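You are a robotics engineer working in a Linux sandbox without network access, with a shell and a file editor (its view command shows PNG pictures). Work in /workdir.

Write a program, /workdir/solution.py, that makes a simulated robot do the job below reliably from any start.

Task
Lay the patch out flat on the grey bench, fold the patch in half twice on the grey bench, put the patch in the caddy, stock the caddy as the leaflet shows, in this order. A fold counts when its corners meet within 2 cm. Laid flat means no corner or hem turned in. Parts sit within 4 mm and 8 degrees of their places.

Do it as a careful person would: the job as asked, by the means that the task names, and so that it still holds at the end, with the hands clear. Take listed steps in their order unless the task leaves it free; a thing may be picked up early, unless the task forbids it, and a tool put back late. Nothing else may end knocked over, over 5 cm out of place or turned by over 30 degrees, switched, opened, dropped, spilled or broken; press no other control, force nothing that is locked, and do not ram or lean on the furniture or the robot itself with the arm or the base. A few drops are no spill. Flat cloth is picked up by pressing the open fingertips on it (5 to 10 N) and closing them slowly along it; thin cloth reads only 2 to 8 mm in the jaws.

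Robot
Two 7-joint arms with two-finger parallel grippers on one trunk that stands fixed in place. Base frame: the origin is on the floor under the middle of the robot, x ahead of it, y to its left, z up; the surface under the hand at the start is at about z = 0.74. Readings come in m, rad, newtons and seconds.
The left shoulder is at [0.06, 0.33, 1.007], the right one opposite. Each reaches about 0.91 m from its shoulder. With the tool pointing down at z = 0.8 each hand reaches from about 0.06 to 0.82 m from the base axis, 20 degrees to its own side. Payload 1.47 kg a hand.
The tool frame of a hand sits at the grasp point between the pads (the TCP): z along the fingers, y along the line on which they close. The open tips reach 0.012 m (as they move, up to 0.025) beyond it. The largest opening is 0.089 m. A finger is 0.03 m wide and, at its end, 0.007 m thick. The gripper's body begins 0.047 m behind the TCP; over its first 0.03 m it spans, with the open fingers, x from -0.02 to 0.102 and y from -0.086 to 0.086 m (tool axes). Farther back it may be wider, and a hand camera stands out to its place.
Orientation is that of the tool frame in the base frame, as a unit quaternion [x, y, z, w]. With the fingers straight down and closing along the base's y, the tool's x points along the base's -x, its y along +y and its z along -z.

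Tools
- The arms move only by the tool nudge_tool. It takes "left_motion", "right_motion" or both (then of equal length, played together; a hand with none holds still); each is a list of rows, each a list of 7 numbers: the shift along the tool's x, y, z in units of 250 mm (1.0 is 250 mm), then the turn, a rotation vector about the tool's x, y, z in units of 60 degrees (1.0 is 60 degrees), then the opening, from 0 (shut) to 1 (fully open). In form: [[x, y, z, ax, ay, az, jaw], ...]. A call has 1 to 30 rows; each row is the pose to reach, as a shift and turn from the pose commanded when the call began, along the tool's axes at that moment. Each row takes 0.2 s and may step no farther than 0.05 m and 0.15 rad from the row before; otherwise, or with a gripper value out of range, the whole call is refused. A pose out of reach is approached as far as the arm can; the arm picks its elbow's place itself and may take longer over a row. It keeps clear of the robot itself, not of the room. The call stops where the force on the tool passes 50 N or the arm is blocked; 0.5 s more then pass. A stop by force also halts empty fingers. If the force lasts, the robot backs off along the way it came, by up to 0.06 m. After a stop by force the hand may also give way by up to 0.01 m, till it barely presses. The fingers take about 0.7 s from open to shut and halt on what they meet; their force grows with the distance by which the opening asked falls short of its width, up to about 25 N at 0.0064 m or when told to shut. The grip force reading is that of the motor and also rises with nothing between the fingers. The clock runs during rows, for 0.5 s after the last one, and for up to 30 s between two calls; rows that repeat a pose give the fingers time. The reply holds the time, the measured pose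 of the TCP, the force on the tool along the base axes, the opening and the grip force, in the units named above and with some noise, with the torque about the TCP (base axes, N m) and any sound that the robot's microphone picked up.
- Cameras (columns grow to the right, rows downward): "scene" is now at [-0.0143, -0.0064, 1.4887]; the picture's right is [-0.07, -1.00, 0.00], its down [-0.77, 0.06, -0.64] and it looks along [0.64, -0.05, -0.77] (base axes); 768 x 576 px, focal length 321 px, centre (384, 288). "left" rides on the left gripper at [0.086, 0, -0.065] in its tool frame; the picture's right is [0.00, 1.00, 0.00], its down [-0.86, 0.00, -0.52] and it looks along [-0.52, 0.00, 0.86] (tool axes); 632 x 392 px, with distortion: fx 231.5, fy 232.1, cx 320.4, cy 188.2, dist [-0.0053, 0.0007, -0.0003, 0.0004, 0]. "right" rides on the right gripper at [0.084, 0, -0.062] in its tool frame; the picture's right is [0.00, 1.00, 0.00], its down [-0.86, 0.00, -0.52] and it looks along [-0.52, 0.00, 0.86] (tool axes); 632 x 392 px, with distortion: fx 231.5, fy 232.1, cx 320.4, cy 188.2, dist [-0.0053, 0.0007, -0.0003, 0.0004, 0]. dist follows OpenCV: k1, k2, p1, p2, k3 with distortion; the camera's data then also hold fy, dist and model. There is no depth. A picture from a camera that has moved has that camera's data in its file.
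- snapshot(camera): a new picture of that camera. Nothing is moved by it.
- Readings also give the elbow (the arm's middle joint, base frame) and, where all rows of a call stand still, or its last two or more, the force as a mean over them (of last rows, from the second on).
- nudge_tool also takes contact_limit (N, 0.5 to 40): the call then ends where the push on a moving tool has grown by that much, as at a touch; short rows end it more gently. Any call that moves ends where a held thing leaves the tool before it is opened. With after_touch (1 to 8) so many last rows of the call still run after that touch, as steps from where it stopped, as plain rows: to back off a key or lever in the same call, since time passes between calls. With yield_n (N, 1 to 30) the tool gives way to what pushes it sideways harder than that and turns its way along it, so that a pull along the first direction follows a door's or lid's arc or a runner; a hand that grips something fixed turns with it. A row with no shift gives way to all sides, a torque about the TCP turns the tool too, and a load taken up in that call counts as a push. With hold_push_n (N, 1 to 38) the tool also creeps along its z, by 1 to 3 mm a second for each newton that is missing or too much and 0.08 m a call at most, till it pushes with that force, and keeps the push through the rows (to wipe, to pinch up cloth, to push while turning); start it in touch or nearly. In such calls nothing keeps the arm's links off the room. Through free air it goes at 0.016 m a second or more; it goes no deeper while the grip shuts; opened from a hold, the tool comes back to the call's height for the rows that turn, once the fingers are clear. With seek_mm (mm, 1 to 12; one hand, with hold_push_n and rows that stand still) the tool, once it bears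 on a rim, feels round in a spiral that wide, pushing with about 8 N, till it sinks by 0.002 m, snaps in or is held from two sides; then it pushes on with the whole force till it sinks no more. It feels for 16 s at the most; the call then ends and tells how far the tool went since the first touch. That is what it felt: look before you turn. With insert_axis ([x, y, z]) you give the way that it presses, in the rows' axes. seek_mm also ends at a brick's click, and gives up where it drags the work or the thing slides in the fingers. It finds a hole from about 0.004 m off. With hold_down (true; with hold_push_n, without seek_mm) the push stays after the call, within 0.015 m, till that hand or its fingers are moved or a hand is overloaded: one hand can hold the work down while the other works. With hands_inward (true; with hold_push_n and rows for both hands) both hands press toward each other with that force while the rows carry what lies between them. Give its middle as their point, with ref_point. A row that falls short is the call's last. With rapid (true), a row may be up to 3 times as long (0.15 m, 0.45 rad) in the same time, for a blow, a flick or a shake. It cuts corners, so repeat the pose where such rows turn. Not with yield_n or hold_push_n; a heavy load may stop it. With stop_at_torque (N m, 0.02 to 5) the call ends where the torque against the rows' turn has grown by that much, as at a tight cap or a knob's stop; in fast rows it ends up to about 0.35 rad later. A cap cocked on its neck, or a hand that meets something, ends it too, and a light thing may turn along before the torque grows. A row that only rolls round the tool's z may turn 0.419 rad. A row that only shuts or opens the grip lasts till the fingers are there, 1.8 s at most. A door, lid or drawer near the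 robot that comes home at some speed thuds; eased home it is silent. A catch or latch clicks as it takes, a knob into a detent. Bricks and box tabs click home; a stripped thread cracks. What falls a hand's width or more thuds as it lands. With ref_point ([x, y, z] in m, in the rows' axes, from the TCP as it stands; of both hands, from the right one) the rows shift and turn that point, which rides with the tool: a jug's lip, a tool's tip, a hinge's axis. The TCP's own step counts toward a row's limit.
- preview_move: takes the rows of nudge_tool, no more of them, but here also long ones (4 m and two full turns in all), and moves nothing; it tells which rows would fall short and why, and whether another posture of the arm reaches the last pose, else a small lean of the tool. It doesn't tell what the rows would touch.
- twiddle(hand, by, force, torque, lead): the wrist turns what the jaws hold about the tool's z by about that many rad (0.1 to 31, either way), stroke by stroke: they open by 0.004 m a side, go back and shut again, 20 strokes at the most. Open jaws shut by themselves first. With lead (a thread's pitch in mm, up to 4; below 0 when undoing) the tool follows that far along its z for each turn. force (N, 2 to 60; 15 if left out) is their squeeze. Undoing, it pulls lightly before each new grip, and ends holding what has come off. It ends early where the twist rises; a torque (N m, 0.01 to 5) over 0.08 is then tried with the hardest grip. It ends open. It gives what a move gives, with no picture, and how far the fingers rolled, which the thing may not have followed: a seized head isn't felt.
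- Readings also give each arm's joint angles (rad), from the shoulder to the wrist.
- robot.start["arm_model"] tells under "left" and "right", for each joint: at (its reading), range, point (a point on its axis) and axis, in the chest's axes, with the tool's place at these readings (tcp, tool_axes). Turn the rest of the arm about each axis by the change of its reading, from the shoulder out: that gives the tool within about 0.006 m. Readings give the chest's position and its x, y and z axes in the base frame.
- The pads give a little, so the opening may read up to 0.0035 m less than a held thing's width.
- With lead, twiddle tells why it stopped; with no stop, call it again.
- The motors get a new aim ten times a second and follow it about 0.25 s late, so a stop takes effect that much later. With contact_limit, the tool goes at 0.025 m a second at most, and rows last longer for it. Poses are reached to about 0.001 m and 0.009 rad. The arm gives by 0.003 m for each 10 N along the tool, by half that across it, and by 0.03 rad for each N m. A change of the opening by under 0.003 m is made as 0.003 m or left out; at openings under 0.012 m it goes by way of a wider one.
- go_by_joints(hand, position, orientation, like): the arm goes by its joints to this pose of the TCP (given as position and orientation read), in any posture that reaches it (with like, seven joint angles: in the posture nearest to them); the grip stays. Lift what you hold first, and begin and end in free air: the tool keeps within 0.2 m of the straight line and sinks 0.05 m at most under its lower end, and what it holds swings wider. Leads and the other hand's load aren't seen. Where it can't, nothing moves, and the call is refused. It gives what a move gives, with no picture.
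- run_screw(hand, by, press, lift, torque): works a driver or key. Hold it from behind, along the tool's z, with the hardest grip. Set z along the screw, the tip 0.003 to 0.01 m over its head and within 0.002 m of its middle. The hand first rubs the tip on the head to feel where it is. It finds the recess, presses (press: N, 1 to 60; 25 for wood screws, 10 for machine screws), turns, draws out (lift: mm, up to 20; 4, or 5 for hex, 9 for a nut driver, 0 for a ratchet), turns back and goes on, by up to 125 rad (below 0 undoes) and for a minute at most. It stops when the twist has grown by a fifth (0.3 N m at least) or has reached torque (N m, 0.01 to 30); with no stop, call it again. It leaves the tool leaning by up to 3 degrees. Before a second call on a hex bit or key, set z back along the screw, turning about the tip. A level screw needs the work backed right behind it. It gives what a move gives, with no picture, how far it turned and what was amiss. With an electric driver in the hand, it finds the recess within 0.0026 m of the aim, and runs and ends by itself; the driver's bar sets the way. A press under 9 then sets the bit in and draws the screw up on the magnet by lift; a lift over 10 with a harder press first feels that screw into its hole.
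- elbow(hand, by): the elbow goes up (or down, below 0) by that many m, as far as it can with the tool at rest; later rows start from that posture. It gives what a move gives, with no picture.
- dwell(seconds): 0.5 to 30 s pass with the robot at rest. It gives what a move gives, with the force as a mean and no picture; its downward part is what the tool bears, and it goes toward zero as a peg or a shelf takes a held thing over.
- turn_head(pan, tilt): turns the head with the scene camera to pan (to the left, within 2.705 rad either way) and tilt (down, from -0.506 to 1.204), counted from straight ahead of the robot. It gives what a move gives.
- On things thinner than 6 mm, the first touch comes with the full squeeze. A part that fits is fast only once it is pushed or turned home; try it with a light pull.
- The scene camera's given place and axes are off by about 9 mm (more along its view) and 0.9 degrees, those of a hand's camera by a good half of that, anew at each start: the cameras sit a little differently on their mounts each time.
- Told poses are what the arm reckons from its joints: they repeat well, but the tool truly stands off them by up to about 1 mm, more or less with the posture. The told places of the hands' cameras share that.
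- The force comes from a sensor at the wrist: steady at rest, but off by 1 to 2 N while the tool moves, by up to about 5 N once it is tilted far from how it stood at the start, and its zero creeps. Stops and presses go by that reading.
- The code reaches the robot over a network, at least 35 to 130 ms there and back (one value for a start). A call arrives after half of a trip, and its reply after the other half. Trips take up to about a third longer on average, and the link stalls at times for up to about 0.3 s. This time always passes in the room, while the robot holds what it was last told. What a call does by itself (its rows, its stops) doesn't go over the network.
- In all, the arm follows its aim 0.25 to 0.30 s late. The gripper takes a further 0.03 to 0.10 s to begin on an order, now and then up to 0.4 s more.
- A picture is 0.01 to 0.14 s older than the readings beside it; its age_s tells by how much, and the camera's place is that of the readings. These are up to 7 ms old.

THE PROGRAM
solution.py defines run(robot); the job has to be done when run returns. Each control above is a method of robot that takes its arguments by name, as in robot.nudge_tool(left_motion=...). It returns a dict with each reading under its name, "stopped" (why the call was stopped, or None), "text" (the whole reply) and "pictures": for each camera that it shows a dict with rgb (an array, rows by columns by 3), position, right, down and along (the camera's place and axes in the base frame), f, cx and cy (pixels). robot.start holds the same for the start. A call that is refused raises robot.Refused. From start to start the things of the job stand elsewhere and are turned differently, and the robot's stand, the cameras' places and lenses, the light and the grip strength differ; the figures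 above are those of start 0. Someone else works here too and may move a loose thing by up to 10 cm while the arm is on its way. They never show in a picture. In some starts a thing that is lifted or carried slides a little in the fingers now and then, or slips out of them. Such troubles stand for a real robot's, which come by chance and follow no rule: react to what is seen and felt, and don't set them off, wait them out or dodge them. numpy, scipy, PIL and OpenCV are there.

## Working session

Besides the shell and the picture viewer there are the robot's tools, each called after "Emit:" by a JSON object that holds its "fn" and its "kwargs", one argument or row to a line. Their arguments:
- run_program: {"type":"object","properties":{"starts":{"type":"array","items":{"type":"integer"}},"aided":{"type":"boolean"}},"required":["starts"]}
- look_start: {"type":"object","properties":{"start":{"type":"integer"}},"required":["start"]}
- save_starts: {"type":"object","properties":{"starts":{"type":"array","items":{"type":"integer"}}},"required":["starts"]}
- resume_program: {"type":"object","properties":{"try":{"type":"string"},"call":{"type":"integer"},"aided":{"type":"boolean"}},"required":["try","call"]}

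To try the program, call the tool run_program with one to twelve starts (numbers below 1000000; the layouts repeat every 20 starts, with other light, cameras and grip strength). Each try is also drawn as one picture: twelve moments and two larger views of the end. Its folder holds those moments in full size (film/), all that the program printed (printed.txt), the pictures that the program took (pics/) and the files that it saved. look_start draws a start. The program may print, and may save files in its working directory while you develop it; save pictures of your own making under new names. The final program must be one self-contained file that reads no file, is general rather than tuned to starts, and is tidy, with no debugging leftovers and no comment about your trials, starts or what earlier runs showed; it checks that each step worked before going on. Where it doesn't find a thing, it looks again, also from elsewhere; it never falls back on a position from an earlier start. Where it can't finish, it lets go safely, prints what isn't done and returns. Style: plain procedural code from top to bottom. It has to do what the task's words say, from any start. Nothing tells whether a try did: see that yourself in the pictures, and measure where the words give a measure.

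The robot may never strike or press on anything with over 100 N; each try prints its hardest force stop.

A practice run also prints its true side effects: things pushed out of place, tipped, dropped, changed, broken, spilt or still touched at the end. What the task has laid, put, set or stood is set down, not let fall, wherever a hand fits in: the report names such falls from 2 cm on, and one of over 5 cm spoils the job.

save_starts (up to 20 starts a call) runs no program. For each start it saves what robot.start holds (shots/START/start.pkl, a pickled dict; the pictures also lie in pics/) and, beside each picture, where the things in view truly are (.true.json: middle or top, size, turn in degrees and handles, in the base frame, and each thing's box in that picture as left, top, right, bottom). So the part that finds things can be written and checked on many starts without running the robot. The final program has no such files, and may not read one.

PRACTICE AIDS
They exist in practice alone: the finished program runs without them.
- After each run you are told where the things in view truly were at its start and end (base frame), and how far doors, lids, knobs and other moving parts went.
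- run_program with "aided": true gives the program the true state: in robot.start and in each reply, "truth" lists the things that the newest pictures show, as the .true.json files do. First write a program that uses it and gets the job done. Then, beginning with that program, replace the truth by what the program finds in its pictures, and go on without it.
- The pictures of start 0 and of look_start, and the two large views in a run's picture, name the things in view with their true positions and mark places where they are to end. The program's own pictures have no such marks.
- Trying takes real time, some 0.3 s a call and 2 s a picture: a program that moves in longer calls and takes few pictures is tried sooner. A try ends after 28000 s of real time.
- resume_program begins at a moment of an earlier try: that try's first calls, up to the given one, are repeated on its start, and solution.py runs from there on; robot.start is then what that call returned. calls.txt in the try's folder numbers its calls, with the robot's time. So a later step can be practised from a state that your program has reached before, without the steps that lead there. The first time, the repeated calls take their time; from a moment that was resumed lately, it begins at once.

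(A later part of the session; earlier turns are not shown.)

```bash
cd /workdir; cut -c1-330 runs/039_start7/log.txt | grep -v PIC; python3 dev/km.py /tmp/m.png 3 1.6 crop=180,70,440,320 $(ls runs/039_*/k*.pkl | tail -7 | grep -v carried)
```

```text
 259.6 (  256)  l [0.2252, 0.1771, 1.1467] [0.0, 22.0, 0.0] F[0.2, -0.1, -0.2] w0.0888 g0.1 q[0.7, -1.0, 0.2, 2.4, -0.1, 1.6, 0.8]
 262.6 (  260)  l [0.3207, 0.58, 1.0595] [-0.0, -0.0, -0.0] F[0.8, -0.1, -0.1] w0.06 g0.1 q[0.8, -1.1, -0.9, 2.1, -0.8, 1.8, 0.0]
 265.1 (  263)  l [0.3199, 0.5804, 1.0598] [-0.0, 0.0, 0.0] F[0.1, 0.2, -0.2] w0.06 g0.1 q[-0.7, -0.4, -0.0, 2.2, -0.0, 1.4, -0.8]
 268.3 (  265)  r [0.3331, 0.1804, 0.8357] [7.0, 0.0, 0.0] F[0.0, 0.1, 0.0] w0.0813 g0.2 q[0.6, 0.6, 0.6, 1.7, -0.4, 0.9, 1.2]
 269.8 (  267)  r [0.3328, 0.18, 0.7636] [7.0, -0.0, -0.0] F[0.2, 0.2, -0.4] w0.0813 g0.1 q[0.7, 0.7, 0.5, 1.8, -0.4, 0.8, 1.2]
 271.8 (  275)  r [0.3325, 0.1798, 0.7595] [7.0, 0.0, -0.0] F[0.5, 0.2, 1.8] w0.08 g0.2 q[0.7, 0.7, 0.5, 1.8, -0.4, 0.8, 1.2]
 273.6 (  283)  r [0.264, 0.2219, 0.759] [0.0, 0.0, -0.0] F[0.1, -0.8, 3.0] w0.0803 g0.9 q[0.8, 0.7, 0.5, 1.7, -0.4, 0.8, 1.5]
 274.4 (  289)  r [0.264, 0.2219, 0.759] [0.0, 0.0, -0.0] F[0.4, -0.9, 2.9] w0.0803 g0.7 q[0.8, 0.7, 0.5, 1.7, -0.4, 0.8, 1.5]
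 276.0 (  294)  r [0.2649, 0.2208, 0.9244] [0.0, 0.0, 0.0] F[0.0, 0.2, -0.2] w0.08 g0.1 q[0.8, 0.5, 0.5, 1.6, -0.3, 1.1, 1.4]
GAPS slid [[3, 1, 0], [-4, -1, 7], [-3, 1, 4]] max 10 pairs 4 0.25 0.752
GAPS true [[0.196, 0.139, 0.723], [0.199, 0.14, 0.723], [0.192, 0.138, 0.73], [0.193, 0.14, 0.727]] [0.186 0.14 ]
 278.7 (  299)  r [0.197, 0.1109, 0.7964] [-0.0, 0.0, 45.0] F[0.0, 0.4, -0.4] w0.0659 g0.1 q[0.7, 0.2, 0.5, 2.5, 2.5, 0.3, -1.3]
 282.9 (  307)  r [0.1962, 0.1666, 0.7442] [-0.0, -0.0, 45.0] F[0.0, 0.4, -0.3] w0.0659 g0.0 q[0.9, 0.5, 0.4, 2.2, 2.7, 0.3, -1.5]
 284.6 (  317)  r [0.1969, 0.1606, 0.7764] [0.0, 0.0, 45.0] F[-0.1, 0.7, -0.5] w0.0448 g0.1 q[0.8, 0.4, 0.4, 2.3, 2.7, 0.2, -1.5]
GAPS raised [[4, 0, -3], [-2, -1, 8], [-3, 1, 4]] max 13 pairs 5 0.25 0.769
 286.9 (  330)  r [0.1967, 0.1442, 0.7636] [0.0, -0.0, 45.0] F[0.0, 0.6, -0.1] w0.004 g28.3 q[0.8, 0.4, 0.4, 2.3, 2.6, 0.3, -1.5]
GATHER 0.004 28.3
GAPS shut [[4, 1, -2], [-1, -3, 6], [-2, -1, 3]] max 10 pairs 5 0.25 0.767
 293.4 (  372)  r [0.4586, -0.2957, 1.0934] [-0.0, -0.0, 0.0] F[0.2, 0.1, -0.4] w0.004 g27.6 q[1.0, -0.4, -0.8, 1.9, -0.3, 1.5, 0.3]
GAPS carried [[3, -1, -1], [-2, 1, 5], [-3, 1, 2]] max 8 pairs 3 0.08 1.094
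 297.2 (  398)  r [0.3243, -0.4402, 0.7821] [0.0, 0.0, 28.0] F[0.3, 0.4, 0.0] w0.004 g28.1 q[0.9, -0.7, -1.7, 2.7, -0.5, 0.8, -0.3]
GAPS down [[3, 0, -2], [-2, -1, 6], [-3, 0, 2]] max 9 pairs 4 0.24 0.784
 300.2 (  410)  r [0.3241, -0.4549, 0.9349] [0.0, -0.0, 0.0] F[0.3, 0.3, 0.0] w0.02 g0.1 q[0.4, -0.8, -0.7, 2.6, -0.5, 1.2, 0.0]
 301.9 (  412)  r [0.3335, -0.3803, 0.95] [0.0, 22.0, -0.0] F[0.4, -0.1, 0.3] w0.0888 g0.0 q[0.3, -1.2, -0.5, 2.9, -0.6, 1.0, 0.2]
GAPS tray [[0, 3, -1], [1, -3, 3], [-2, 0, 2]] max 7 pairs 4 0.25 0.768
```

View /tmp/m.png

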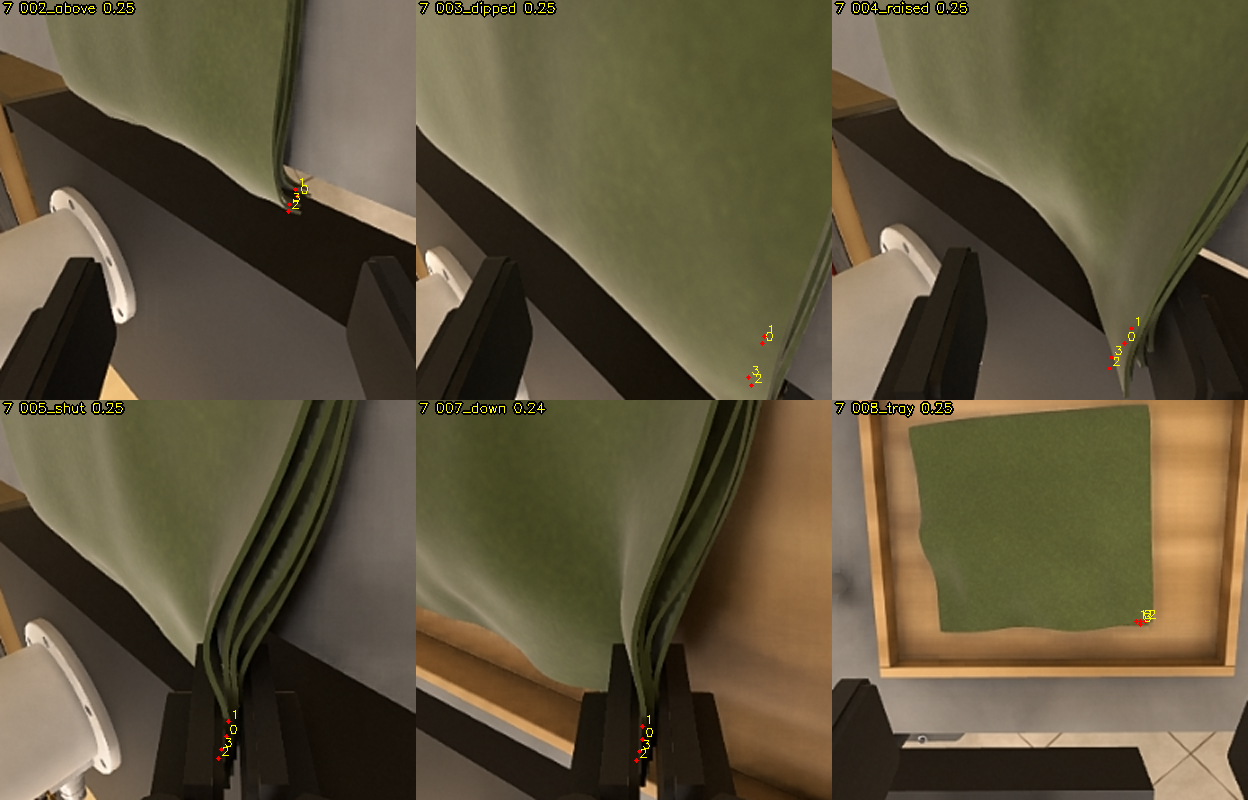

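```bash
cd /workdir; ls dev runs; cat dev/mk.sh; wc -l dev/*.py
```

```text
dev:
base0.py
cal007.pkl
calib.py
cloth.py
cloth_old.py
core.py
corners.py
dbg.py
exp1.py
exp10.py
exp11.py
exp12.py
exp13.py
exp14.py
exp15.py
exp16.py
exp17.py
exp18.py
exp19.py
exp2.py
exp20.py
exp3.py
exp4.py
exp5.py
exp6.py
exp7.py
exp8.py
exp9.py
folds.py
folds_038.py
g.sh
hands.py
hands_030.py
kin.py
km.py
last.py
mk.sh
mont.py
seq.py
show.sh
t_cal.py
t_edge.py
wipe_old.py

runs:
002_start1
003_start1
004_start1
004_start2
004_start3
004_start4
005_start0
005_start1
005_start11
005_start2
005_start5
005_start6
005_start7
005_start8
006_start5
007_start20
007_start23
007_start46
007_start51
007_start77
007_start93
008_start0
008_start1
008_start2
008_start3
008_start4
008_start5
008_start6
008_start7
009_start7
010_start7
011_start7
012_start7
013_start7
014_start7
015_start7
016_start7
017_start7
018_start7
019_start7
020_start7
021_start7
022_start7
023_start7
024_start7
025_start0
025_start1
025_start10
025_start13
025_start14
025_start18
025_start19
025_start3
025_start4
025_start6
025_start7
025_start9
026_start0
026_start10
026_start13
026_start14
026_start18
026_start2
026_start3
026_start5
026_start6
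026_start7
026_start8
026_start9
027_start0
028_start0
029_start0
030_start0
030_start1
030_start11
030_start13
030_start15
030_start16
030_start17
030_start3
030_start4
030_start6
030_start7
030_start9
031_start7
032_start7
033_start7
034_start7
035_start7
036_start7
037_start7
038_start7
039_start7
#!/bin/bash
cd /workdir; cat dev/core.py dev/calib.py dev/cloth.py dev/hands.py dev/folds.py dev/dbg.py dev/$1.py > solution.py; echo "$2" >> solution.py
    47 dev/base0.py
    68 dev/calib.py
   117 dev/cloth.py
   246 dev/cloth_old.py
   175 dev/core.py
    16 dev/corners.py
    44 dev/dbg.py
    79 dev/exp1.py
    21 dev/exp10.py
    23 dev/exp11.py
    37 dev/exp12.py
    30 dev/exp13.py
    33 dev/exp14.py
    37 dev/exp15.py
    39 dev/exp16.py
    11 dev/exp17.py
    27 dev/exp18.py
    18 dev/exp19.py
    26 dev/exp2.py
    24 dev/exp20.py
    21 dev/exp3.py
    19 dev/exp4.py
    26 dev/exp5.py
    33 dev/exp6.py
    35 dev/exp7.py
    31 dev/exp8.py
    34 dev/exp9.py
   131 dev/folds.py
   128 dev/folds_038.py
   299 dev/hands.py
   369 dev/hands_030.py
    18 dev/kin.py
    24 dev/km.py
     7 dev/last.py
    15 dev/mont.py
     9 dev/seq.py
    25 dev/t_cal.py
     5 dev/t_edge.py
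    13 dev/wipe_old.py
  2360 total
```

```bash
cd /workdir; cat dev/core.py dev/calib.py dev/cloth.py
```

```text
import numpy as np
import cv2
from scipy import ndimage, optimize, sparse
from scipy.spatial.transform import Rotation

SHOULDER = {"left": np.array([0.06, 0.33]), "right": np.array([0.06, -0.33])}
JAW_MAX = 0.0887
SHOULDER_Z = 1.007
state = {"reading": None, "pose": {}, "bench_z": 0.74, "obstacles": [], "mount": {"left": np.zeros(6), "right": np.zeros(6), "scene": np.zeros(6)}}


def unit(degrees):
    return np.array([np.cos(np.radians(degrees)), np.sin(np.radians(degrees))])


def bearing(v):
    return np.degrees(np.arctan2(v[1], v[0]))


def wrap(degrees, period=360.0):
    return (degrees + period / 2) % period - period / 2


def pose(xy, z, heading, jaw, lean=(0.0, 0.0)):
    """A hand's pose: TCP, heading of the camera side, lean of the fingers (degrees), opening (m)."""
    return np.array([xy[0], xy[1], z, heading, lean[0], lean[1], jaw], float)


def rotation(p):
    tip = Rotation.from_rotvec([p[5], -p[4], 0.0], degrees=True)
    return tip * Rotation.from_euler("xz", [180.0, p[3]], degrees=True)


def azimuth(hand, xy):
    return bearing(np.asarray(xy[:2]) - SHOULDER[hand])


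def measured(hand):
    """The pose that the hand reads, with the opening that it was last told."""
    reading, told = state["reading"], state["pose"][hand]
    turn = Rotation.from_quat(reading[hand + "_orientation"])
    z = turn.apply([0, 0, 1.0])
    lean = np.degrees(np.arccos(np.clip(-z[2], -1, 1))) * z[:2] / max(np.hypot(z[0], z[1]), 1e-9)
    x = (Rotation.from_rotvec([-lean[1], lean[0], 0.0], degrees=True) * turn).apply([1.0, 0, 0])
    return np.array([*reading[hand + "_position"], told[3] + wrap(bearing(x) - told[3]), *lean, told[6]])


def changed(p, **new):
    q = p.copy()
    places = {"xy": slice(0, 2), "z": 2, "heading": 3, "lean": slice(4, 6), "jaw": 6}
    for name, value in new.items():
        q[places[name]] = value
    return q


def rows_for(hand, poses):
    here = measured(hand)
    back = rotation(here).inv()
    return [[*(back.apply(p[:3] - here[:3]) / 0.25), *((back * rotation(p)).as_rotvec(degrees=True) / 60),
             float(np.clip(p[6] / JAW_MAX, 0, 1))] for p in poses]


def move(robot, paths, step=0.045, turn=0.135, **options):
    """Takes one hand or both through their lists of poses. True if they got there."""
    paths = {hand: [measured(hand)] + list(path) for hand, path in paths.items()}
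    fine = {hand: [] for hand in paths}
    for k in range(1, len(next(iter(paths.values())))):
        count = 1
        for path in paths.values():
            d = path[k] - path[k - 1]
            angle = np.radians(np.hypot(d[4], d[5]) + abs(d[3]))
            count = max(count, int(np.ceil(max(np.linalg.norm(d[:3]) / step, angle / turn))))
        for hand, path in paths.items():
            fine[hand] += [path[k - 1] + (path[k] - path[k - 1]) * (i + 1) / count for i in range(count)]
    total = len(next(iter(fine.values())))
    for first in range(0, total, 30):
        rows = {hand + "_motion": rows_for(hand, poses[first:first + 30]) for hand, poses in fine.items()}
        state["reading"] = robot.nudge_tool(**rows, **options)
        for hand, poses in fine.items():
            state["pose"][hand] = poses[first:first + 30][-1]
        trace(paths)
        if state["reading"]["stopped"] or "out of reach" in state["reading"]["text"]:
            return False
    return True


def tips_beyond_tcp(jaw):
    return np.sqrt(0.0547 ** 2 - (jaw / 2 - 0.0085) ** 2) - 0.0295


def settle_posture(robot, hand, p):
    """Goes by the joints to a pose, with the elbow up and the wrist's turn in mid range."""
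    sign = -1 if hand == "left" else 1
    az = azimuth(hand, p)
    like = [sign * np.radians(az), -0.1, 0.0, 1.95, 0.0, 1.3, -sign * np.radians(p[3] - az)]
    state["reading"] = robot.go_by_joints(hand=hand, position=[float(v) for v in p[:3]],
                                          orientation=[float(v) for v in rotation(p).as_quat()],
                                          like=[float(v) for v in like])
    state["pose"][hand] = changed(p, jaw=state["pose"][hand][6])
    trace([hand])


def tidy_posture(robot, hand):
    """Brings the elbow back up where it has swung far to a side."""
    if abs(state["reading"][hand + "_joint angles"][2]) > 0.9:
        try:
            settle_posture(robot, hand, state["pose"][hand])
        except robot.Refused:
            pass


def project(cam, points):
    d = np.asarray(points, float) - cam["position"]
    depth = np.maximum(d @ cam["along"], 1e-3)
    x, y = d @ cam["right"] / depth, d @ cam["down"] / depth
    if "dist" in cam:
        k1, k2, p1, p2, _ = cam["dist"]
        r2 = np.minimum(x * x + y * y, 4.0)
        gain = 1 + k1 * r2 + k2 * r2 * r2
        x, y = (x * gain + 2 * p1 * x * y + p2 * (r2 + 2 * x * x), y * gain + 2 * p2 * x * y + p1 * (r2 + 2 * y * y))
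    return np.stack([cam["cx"] + cam["f"] * x, cam["cy"] + cam.get("fy", cam["f"]) * y], -1)


def plan_view(cam, origin, shape, pitch, z, image=None):
    """The picture as seen on the level plane z: rows run along the base's x, columns along its y."""
    x, y = np.meshgrid(origin[0] + pitch * np.arange(shape[0]), origin[1] + pitch * np.arange(shape[1]), indexing="ij")
    uv = project(cam, np.stack([x, y, np.full(x.shape, z)], -1)).astype(np.float32)
    return cv2.remap(cam["rgb"] if image is None else image, uv[..., 0], uv[..., 1], cv2.INTER_LINEAR)


def snapshot(robot, camera):
    reply = robot.snapshot(camera=camera)
    state["truth"] = reply.get("truth")
    return remounted(reply["pictures"][camera], state["mount"][camera])


def wrist_span(hand, p):
    """How far the wrist stands from the shoulder at this pose."""
    z = rotation(p).apply([0, 0, 1.0])
    v = p[:3] - 0.247 * z - [*SHOULDER[hand], SHOULDER_Z]
    return np.hypot(v @ z, np.linalg.norm(np.cross(v, z)) - 0.076)


def brushes_parts(p):
    """Whether the gripper's body would touch the top of a part that stands on the bench."""
    for place, radius, top in state["obstacles"]:
        x, y, z = rotation(p).inv().apply([*place, state["bench_z"] + top] - p[:3])
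        if -0.03 - radius < x < 0.11 + radius and abs(y) < 0.09 + radius and z < -0.04:
            return True
    return False


def tips_at(hand, xy, height, heading, jaw, lean=(0.0, 0.0), level=False):
    """The pose with the fingertips over xy, so high above the bench. The hand leans as far as its reach and the parts
    ask; with level, only in the way that keeps both tips equally high."""
    out, best = unit(heading if level else azimuth(hand, xy)), None
    most = 16 if height < 0.1 else 36
    for extra in sorted(range(-60, 62, 2), key=abs):
        p = pose(xy, state["bench_z"] + height, heading, jaw, np.asarray(lean) + extra * out)
        x, y, z = rotation(p).as_matrix().T
        p[:3] -= tips_beyond_tcp(jaw) * z
        p[2] += 0.015 * abs(x[2]) + (jaw / 2 + 0.007) * abs(y[2])
        cramped = 0.27 - np.linalg.norm((p[:3] - 0.247 * z)[:2] - SHOULDER[hand])
        fault = 10 * max(wrist_span(hand, p) - 0.632, 0) + max(cramped, 0) + 0.05 * brushes_parts(p) + (-x[2] > np.sin(np.radians(most)))
        if best is None or fault < best[0] - 0.002:
            best = fault, p
        if fault == 0:
            break
    return best[1]


def look(robot, hand, p):
    """Takes the hand to a pose, lets it come to rest and takes a picture."""
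    move(robot, {hand: [p, p, p]})
    return snapshot(robot, hand)


def rays(cam, uv):
    """Unit rays through pixels, in the camera's own axes (right, down, along)."""
    matrix = np.array([[cam["f"], 0, cam["cx"]], [0, cam.get("fy", cam["f"]), cam["cy"]], [0, 0, 1.0]])
    xy = cv2.undistortPoints(np.asarray(uv, float).reshape(-1, 1, 2), matrix, np.asarray(cam.get("dist", np.zeros(5)), float))
    v = np.column_stack([xy.reshape(-1, 2), np.ones(len(xy))])
    return v / np.linalg.norm(v, axis=1, keepdims=True)


def axes(cam):
    return np.array([cam["right"], cam["down"], cam["along"]])


def remounted(cam, error):
    """The camera's data with the error of its mount (shift and turn, in its own axes) taken out."""
    right, down, along = Rotation.from_rotvec(error[3:]).as_matrix().T @ axes(cam)
    return dict(cam, position=cam["position"] + error[:3] @ axes(cam), right=right, down=down, along=along)


def meeting_points(places, directions, track, count):
    """For each track, the point nearest to all of its rays."""
    across = np.eye(3) - directions[:, :, None] * directions[:, None, :]
    lhs, rhs = np.tile(1e-9 * np.eye(3), (count, 1, 1)), np.zeros((count, 3))
    np.add.at(lhs, track, across)
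    np.add.at(rhs, track, np.einsum("nij,nj->ni", across, places))
    return np.linalg.solve(lhs, rhs[..., None])[..., 0]


def mount_error(cams):
    """Finds how a hand camera sits off its told mount: the rays to a feature from all views must meet."""
    sift, view, ray, looks = cv2.SIFT_create(1500, contrastThreshold=0.012, enable_precise_upscale=True), [], [], []
    for k, cam in enumerate(cams):
        points, look = sift.detectAndCompute(cv2.cvtColor(cam["rgb"], cv2.COLOR_RGB2GRAY), None)
        small = [n for n, p in enumerate(points) if p.size < 10]
        view += [k] * len(small)
        ray.append(rays(cam, [points[n].pt for n in small]))
        looks.append(np.sqrt(look[small] / look[small].sum(1, keepdims=True)))
    view, ray, first = np.array(view), np.vstack(ray), np.cumsum([0] + [len(look) for look in looks])
    pairs = np.array([(first[i] + a.queryIdx, first[j] + a.trainIdx) for i in range(len(cams)) for j in range(i)
                      for a, b in cv2.BFMatcher().knnMatch(looks[i], looks[j], k=2) if a.distance < 0.82 * b.distance])

    def misses(error, seen, track):
        views = [remounted(cam, error) for cam in cams]
        places = np.array([v["position"] for v in views])[view[seen]]
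        directions = np.einsum("nk,nkl->nl", ray[seen], np.array([axes(v) for v in views])[view[seen]])
        reach = meeting_points(places, directions, track, track.max() + 1)[track] - places
        depth = np.maximum(np.sum(reach * directions, 1), 1e-3)
        return cams[0]["f"] * (reach / depth[:, None] - directions), depth

    def worst(error, seen, track):
        miss, depth = misses(error, seen, track)
        size = np.where((depth > 0.12) & (depth < 2.5), np.linalg.norm(miss, axis=1), np.inf)
        return ndimage.maximum(size, track, track)

    error, prior = np.zeros(6), np.array([0.005] * 3 + [0.008] * 3)
    for gate, scale in ((8.0, 1.0), (2.0, 0.4), (0.9, 0.2), (0.7, 0.2)):
        good = pairs[worst(error, pairs.ravel(), np.arange(pairs.size) // 2)[::2] < gate]
        graph = sparse.coo_matrix((np.ones(len(good)), good.T), (len(view), len(view)))
        seen = np.unique(good)
        track = np.unique(sparse.csgraph.connected_components(graph, directed=False)[1][seen], return_inverse=True)[1]
        fits = worst(error, seen, track) < 2 * gate
        seen, track = seen[fits], np.unique(track[fits], return_inverse=True)[1]
        fit = optimize.least_squares(lambda e: np.r_[misses(e, seen, track)[0].ravel(), 0.1 * e / prior], error,
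                                     x_scale=prior, loss="cauchy", f_scale=scale, max_nfev=30)
        error = fit.x
    log('mount', np.round(1000*error,1), len(seen), np.round(250*np.sqrt(np.diag(np.linalg.inv(fit.jac.T@fit.jac))),2))
    return error


SIDE = 0.32
PITCH = 0.001


def greenness(rgb):
    """Colour of each pixel against the bench's grey: log of green over red and of green over blue."""
    logs = np.log(cv2.GaussianBlur(rgb, (0, 0), 0.7).astype(np.float32) + 4)
    a, b = logs[..., 1] - logs[..., 0], logs[..., 1] - logs[..., 2]
    grey = (np.abs(a) < 0.3) & (np.abs(b) < 0.3) & (rgb[..., 1] > 65)
    return a - np.median(a[grey]), b - np.median(b[grey])


def cloth_pixels(rgb):
    a, b = greenness(rgb)
    green = ndimage.binary_opening((a > 0.03) & (a + b > 0.26) & (b > 0.1) & (rgb[..., 1] > 18), iterations=1)
    labels, count = ndimage.label(green)
    if not count:
        return green
    blob = labels == 1 + np.argmax(np.bincount(labels.ravel())[1:])
    return ndimage.binary_fill_holes(blob | ndimage.binary_closing(blob, iterations=3))


def hidden_pixels(cam):
    """The rim of a hand camera's picture and the part that the open fingers cover."""
    hidden = np.ones(cam["rgb"].shape[:2], np.uint8)
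    clear = [(3, 3), (628, 3), (628, 330), (520, 330), (440, 222), (385, 222), (385, 335), (255, 335), (255, 222),
             (200, 222), (120, 330), (3, 330)]
    return cv2.fillPoly(hidden, [np.array(clear)], 0).astype(bool)


def outline_of(cam, z):
    """The patch's outline on the level z, anticlockwise, and whether the picture shows all of it."""
    pixels = cloth_pixels(cam["rgb"])
    if pixels.sum() < 400:
        return None, False
    origin = cam["position"][:2] - 0.55
    plan = plan_view(cam, origin, (1100, 1100), PITCH, z, cv2.GaussianBlur(pixels.astype(np.float32), (0, 0), 0.7)) > 0.5
    contours = cv2.findContours(plan.astype(np.uint8), cv2.RETR_EXTERNAL, cv2.CHAIN_APPROX_NONE)[0]
    if not contours:
        return None, False
    outline = origin + PITCH * max(contours, key=cv2.contourArea)[:, 0, ::-1]
    if cv2.contourArea(outline.astype(np.float32), True) < 0:
        outline = outline[::-1]
    return outline, not (pixels & hidden_pixels(cam)).any()


def area_of(outline):
    return cv2.contourArea(outline.astype(np.float32))


def middle_of(outline):
    m = cv2.moments((outline * 1000).astype(np.float32))
    return np.array([m["m10"], m["m01"]]) / m["m00"] / 1000


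def inside(outline, xy):
    """How far a point lies inside the outline (below 0: outside)."""
    return cv2.pointPolygonTest(outline.astype(np.float32), (float(xy[0]), float(xy[1])), True)


def box_of(outline):
    """Corners (anticlockwise) of the smallest rectangle round the outline."""
    box = cv2.boxPoints(cv2.minAreaRect((outline * 1000).astype(np.float32))).astype(float) / 1000
    return box if cv2.contourArea(box.astype(np.float32), True) > 0 else box[::-1]


def sides_of(polygon):
    return np.linalg.norm(np.roll(polygon, -1, 0) - polygon, axis=1)


def corners_of(outline):
    """The four points of the outline that reach farthest into the corners of its box."""
    box = box_of(outline)
    ways = [unit(bearing(box[k] - box[k - 1])) + unit(bearing(box[k] - box[(k + 1) % 4])) for k in range(4)]
    return np.array([outline[outline @ way > (outline @ way).max() - 0.001].mean(0) for way in ways])


def hem_corners(outline):
    """Where straight lines through the four sides of the outline meet (anticlockwise)."""
    box, lines = box_of(outline), []
    for a, b in zip(box, np.roll(box, -1, 0)):
        along = (outline - a) @ (b - a) / np.sum((b - a) ** 2)
        side = outline[(np.abs(along - 0.5) < 0.36) & ((outline - a) @ unit(bearing(b - a) + 90) < 0.05)]
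        if len(side) < 10:
            return box
        dx, dy, x, y = cv2.fitLine((1000 * side).astype(np.float32), cv2.DIST_HUBER, 0, 0.01, 0.001).ravel()
        lines.append([-dy, dx, (dx * y - dy * x) / 1000])
    lines = np.array(lines, float)
    return np.array([np.linalg.solve(lines[[k - 1, k], :2], lines[[k - 1, k], 2]) for k in range(4)])


def middle_line(outline, towards):
    """The two ends of the line that halves the outline and runs most nearly that way."""
    corners = hem_corners(outline)
    middles = (corners + np.roll(corners, 1, 0)) / 2
    k = np.argmax([unit(bearing(middles[n - 2] - middles[n])) @ unit(towards) for n in range(4)])
    centre, line = middles.mean(0), bearing(middles[k - 2] - middles[k])
    along = (outline[np.abs((outline - centre) @ unit(line + 90)) < 0.025] - centre) @ unit(line)
    return centre + np.median(along[along < 0]) * unit(line), centre + np.median(along[along > 0]) * unit(line)


def see_patch(robot, near, height=0.5):
    """Looks down on the patch with the left hand, again from elsewhere till all of it is in view."""
    near = np.array(near, float)
    for attempt in range(4):
        cam = look(robot, "left", pose(near - [0.21 * height, 0], state["bench_z"] + height - 0.093, 0, JAW_MAX, (22, 0)))
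        outline, whole = outline_of(cam, state["bench_z"] + 0.003)
        if whole:
            keep('see', cam)  #D
            tidy_posture(robot, "left")
            return outline
        if outline is not None:
            near = (outline.min(0) + outline.max(0)) / 2 - [0.02, 0]
        height = min(height + 0.05, 0.58)
    return outline
```

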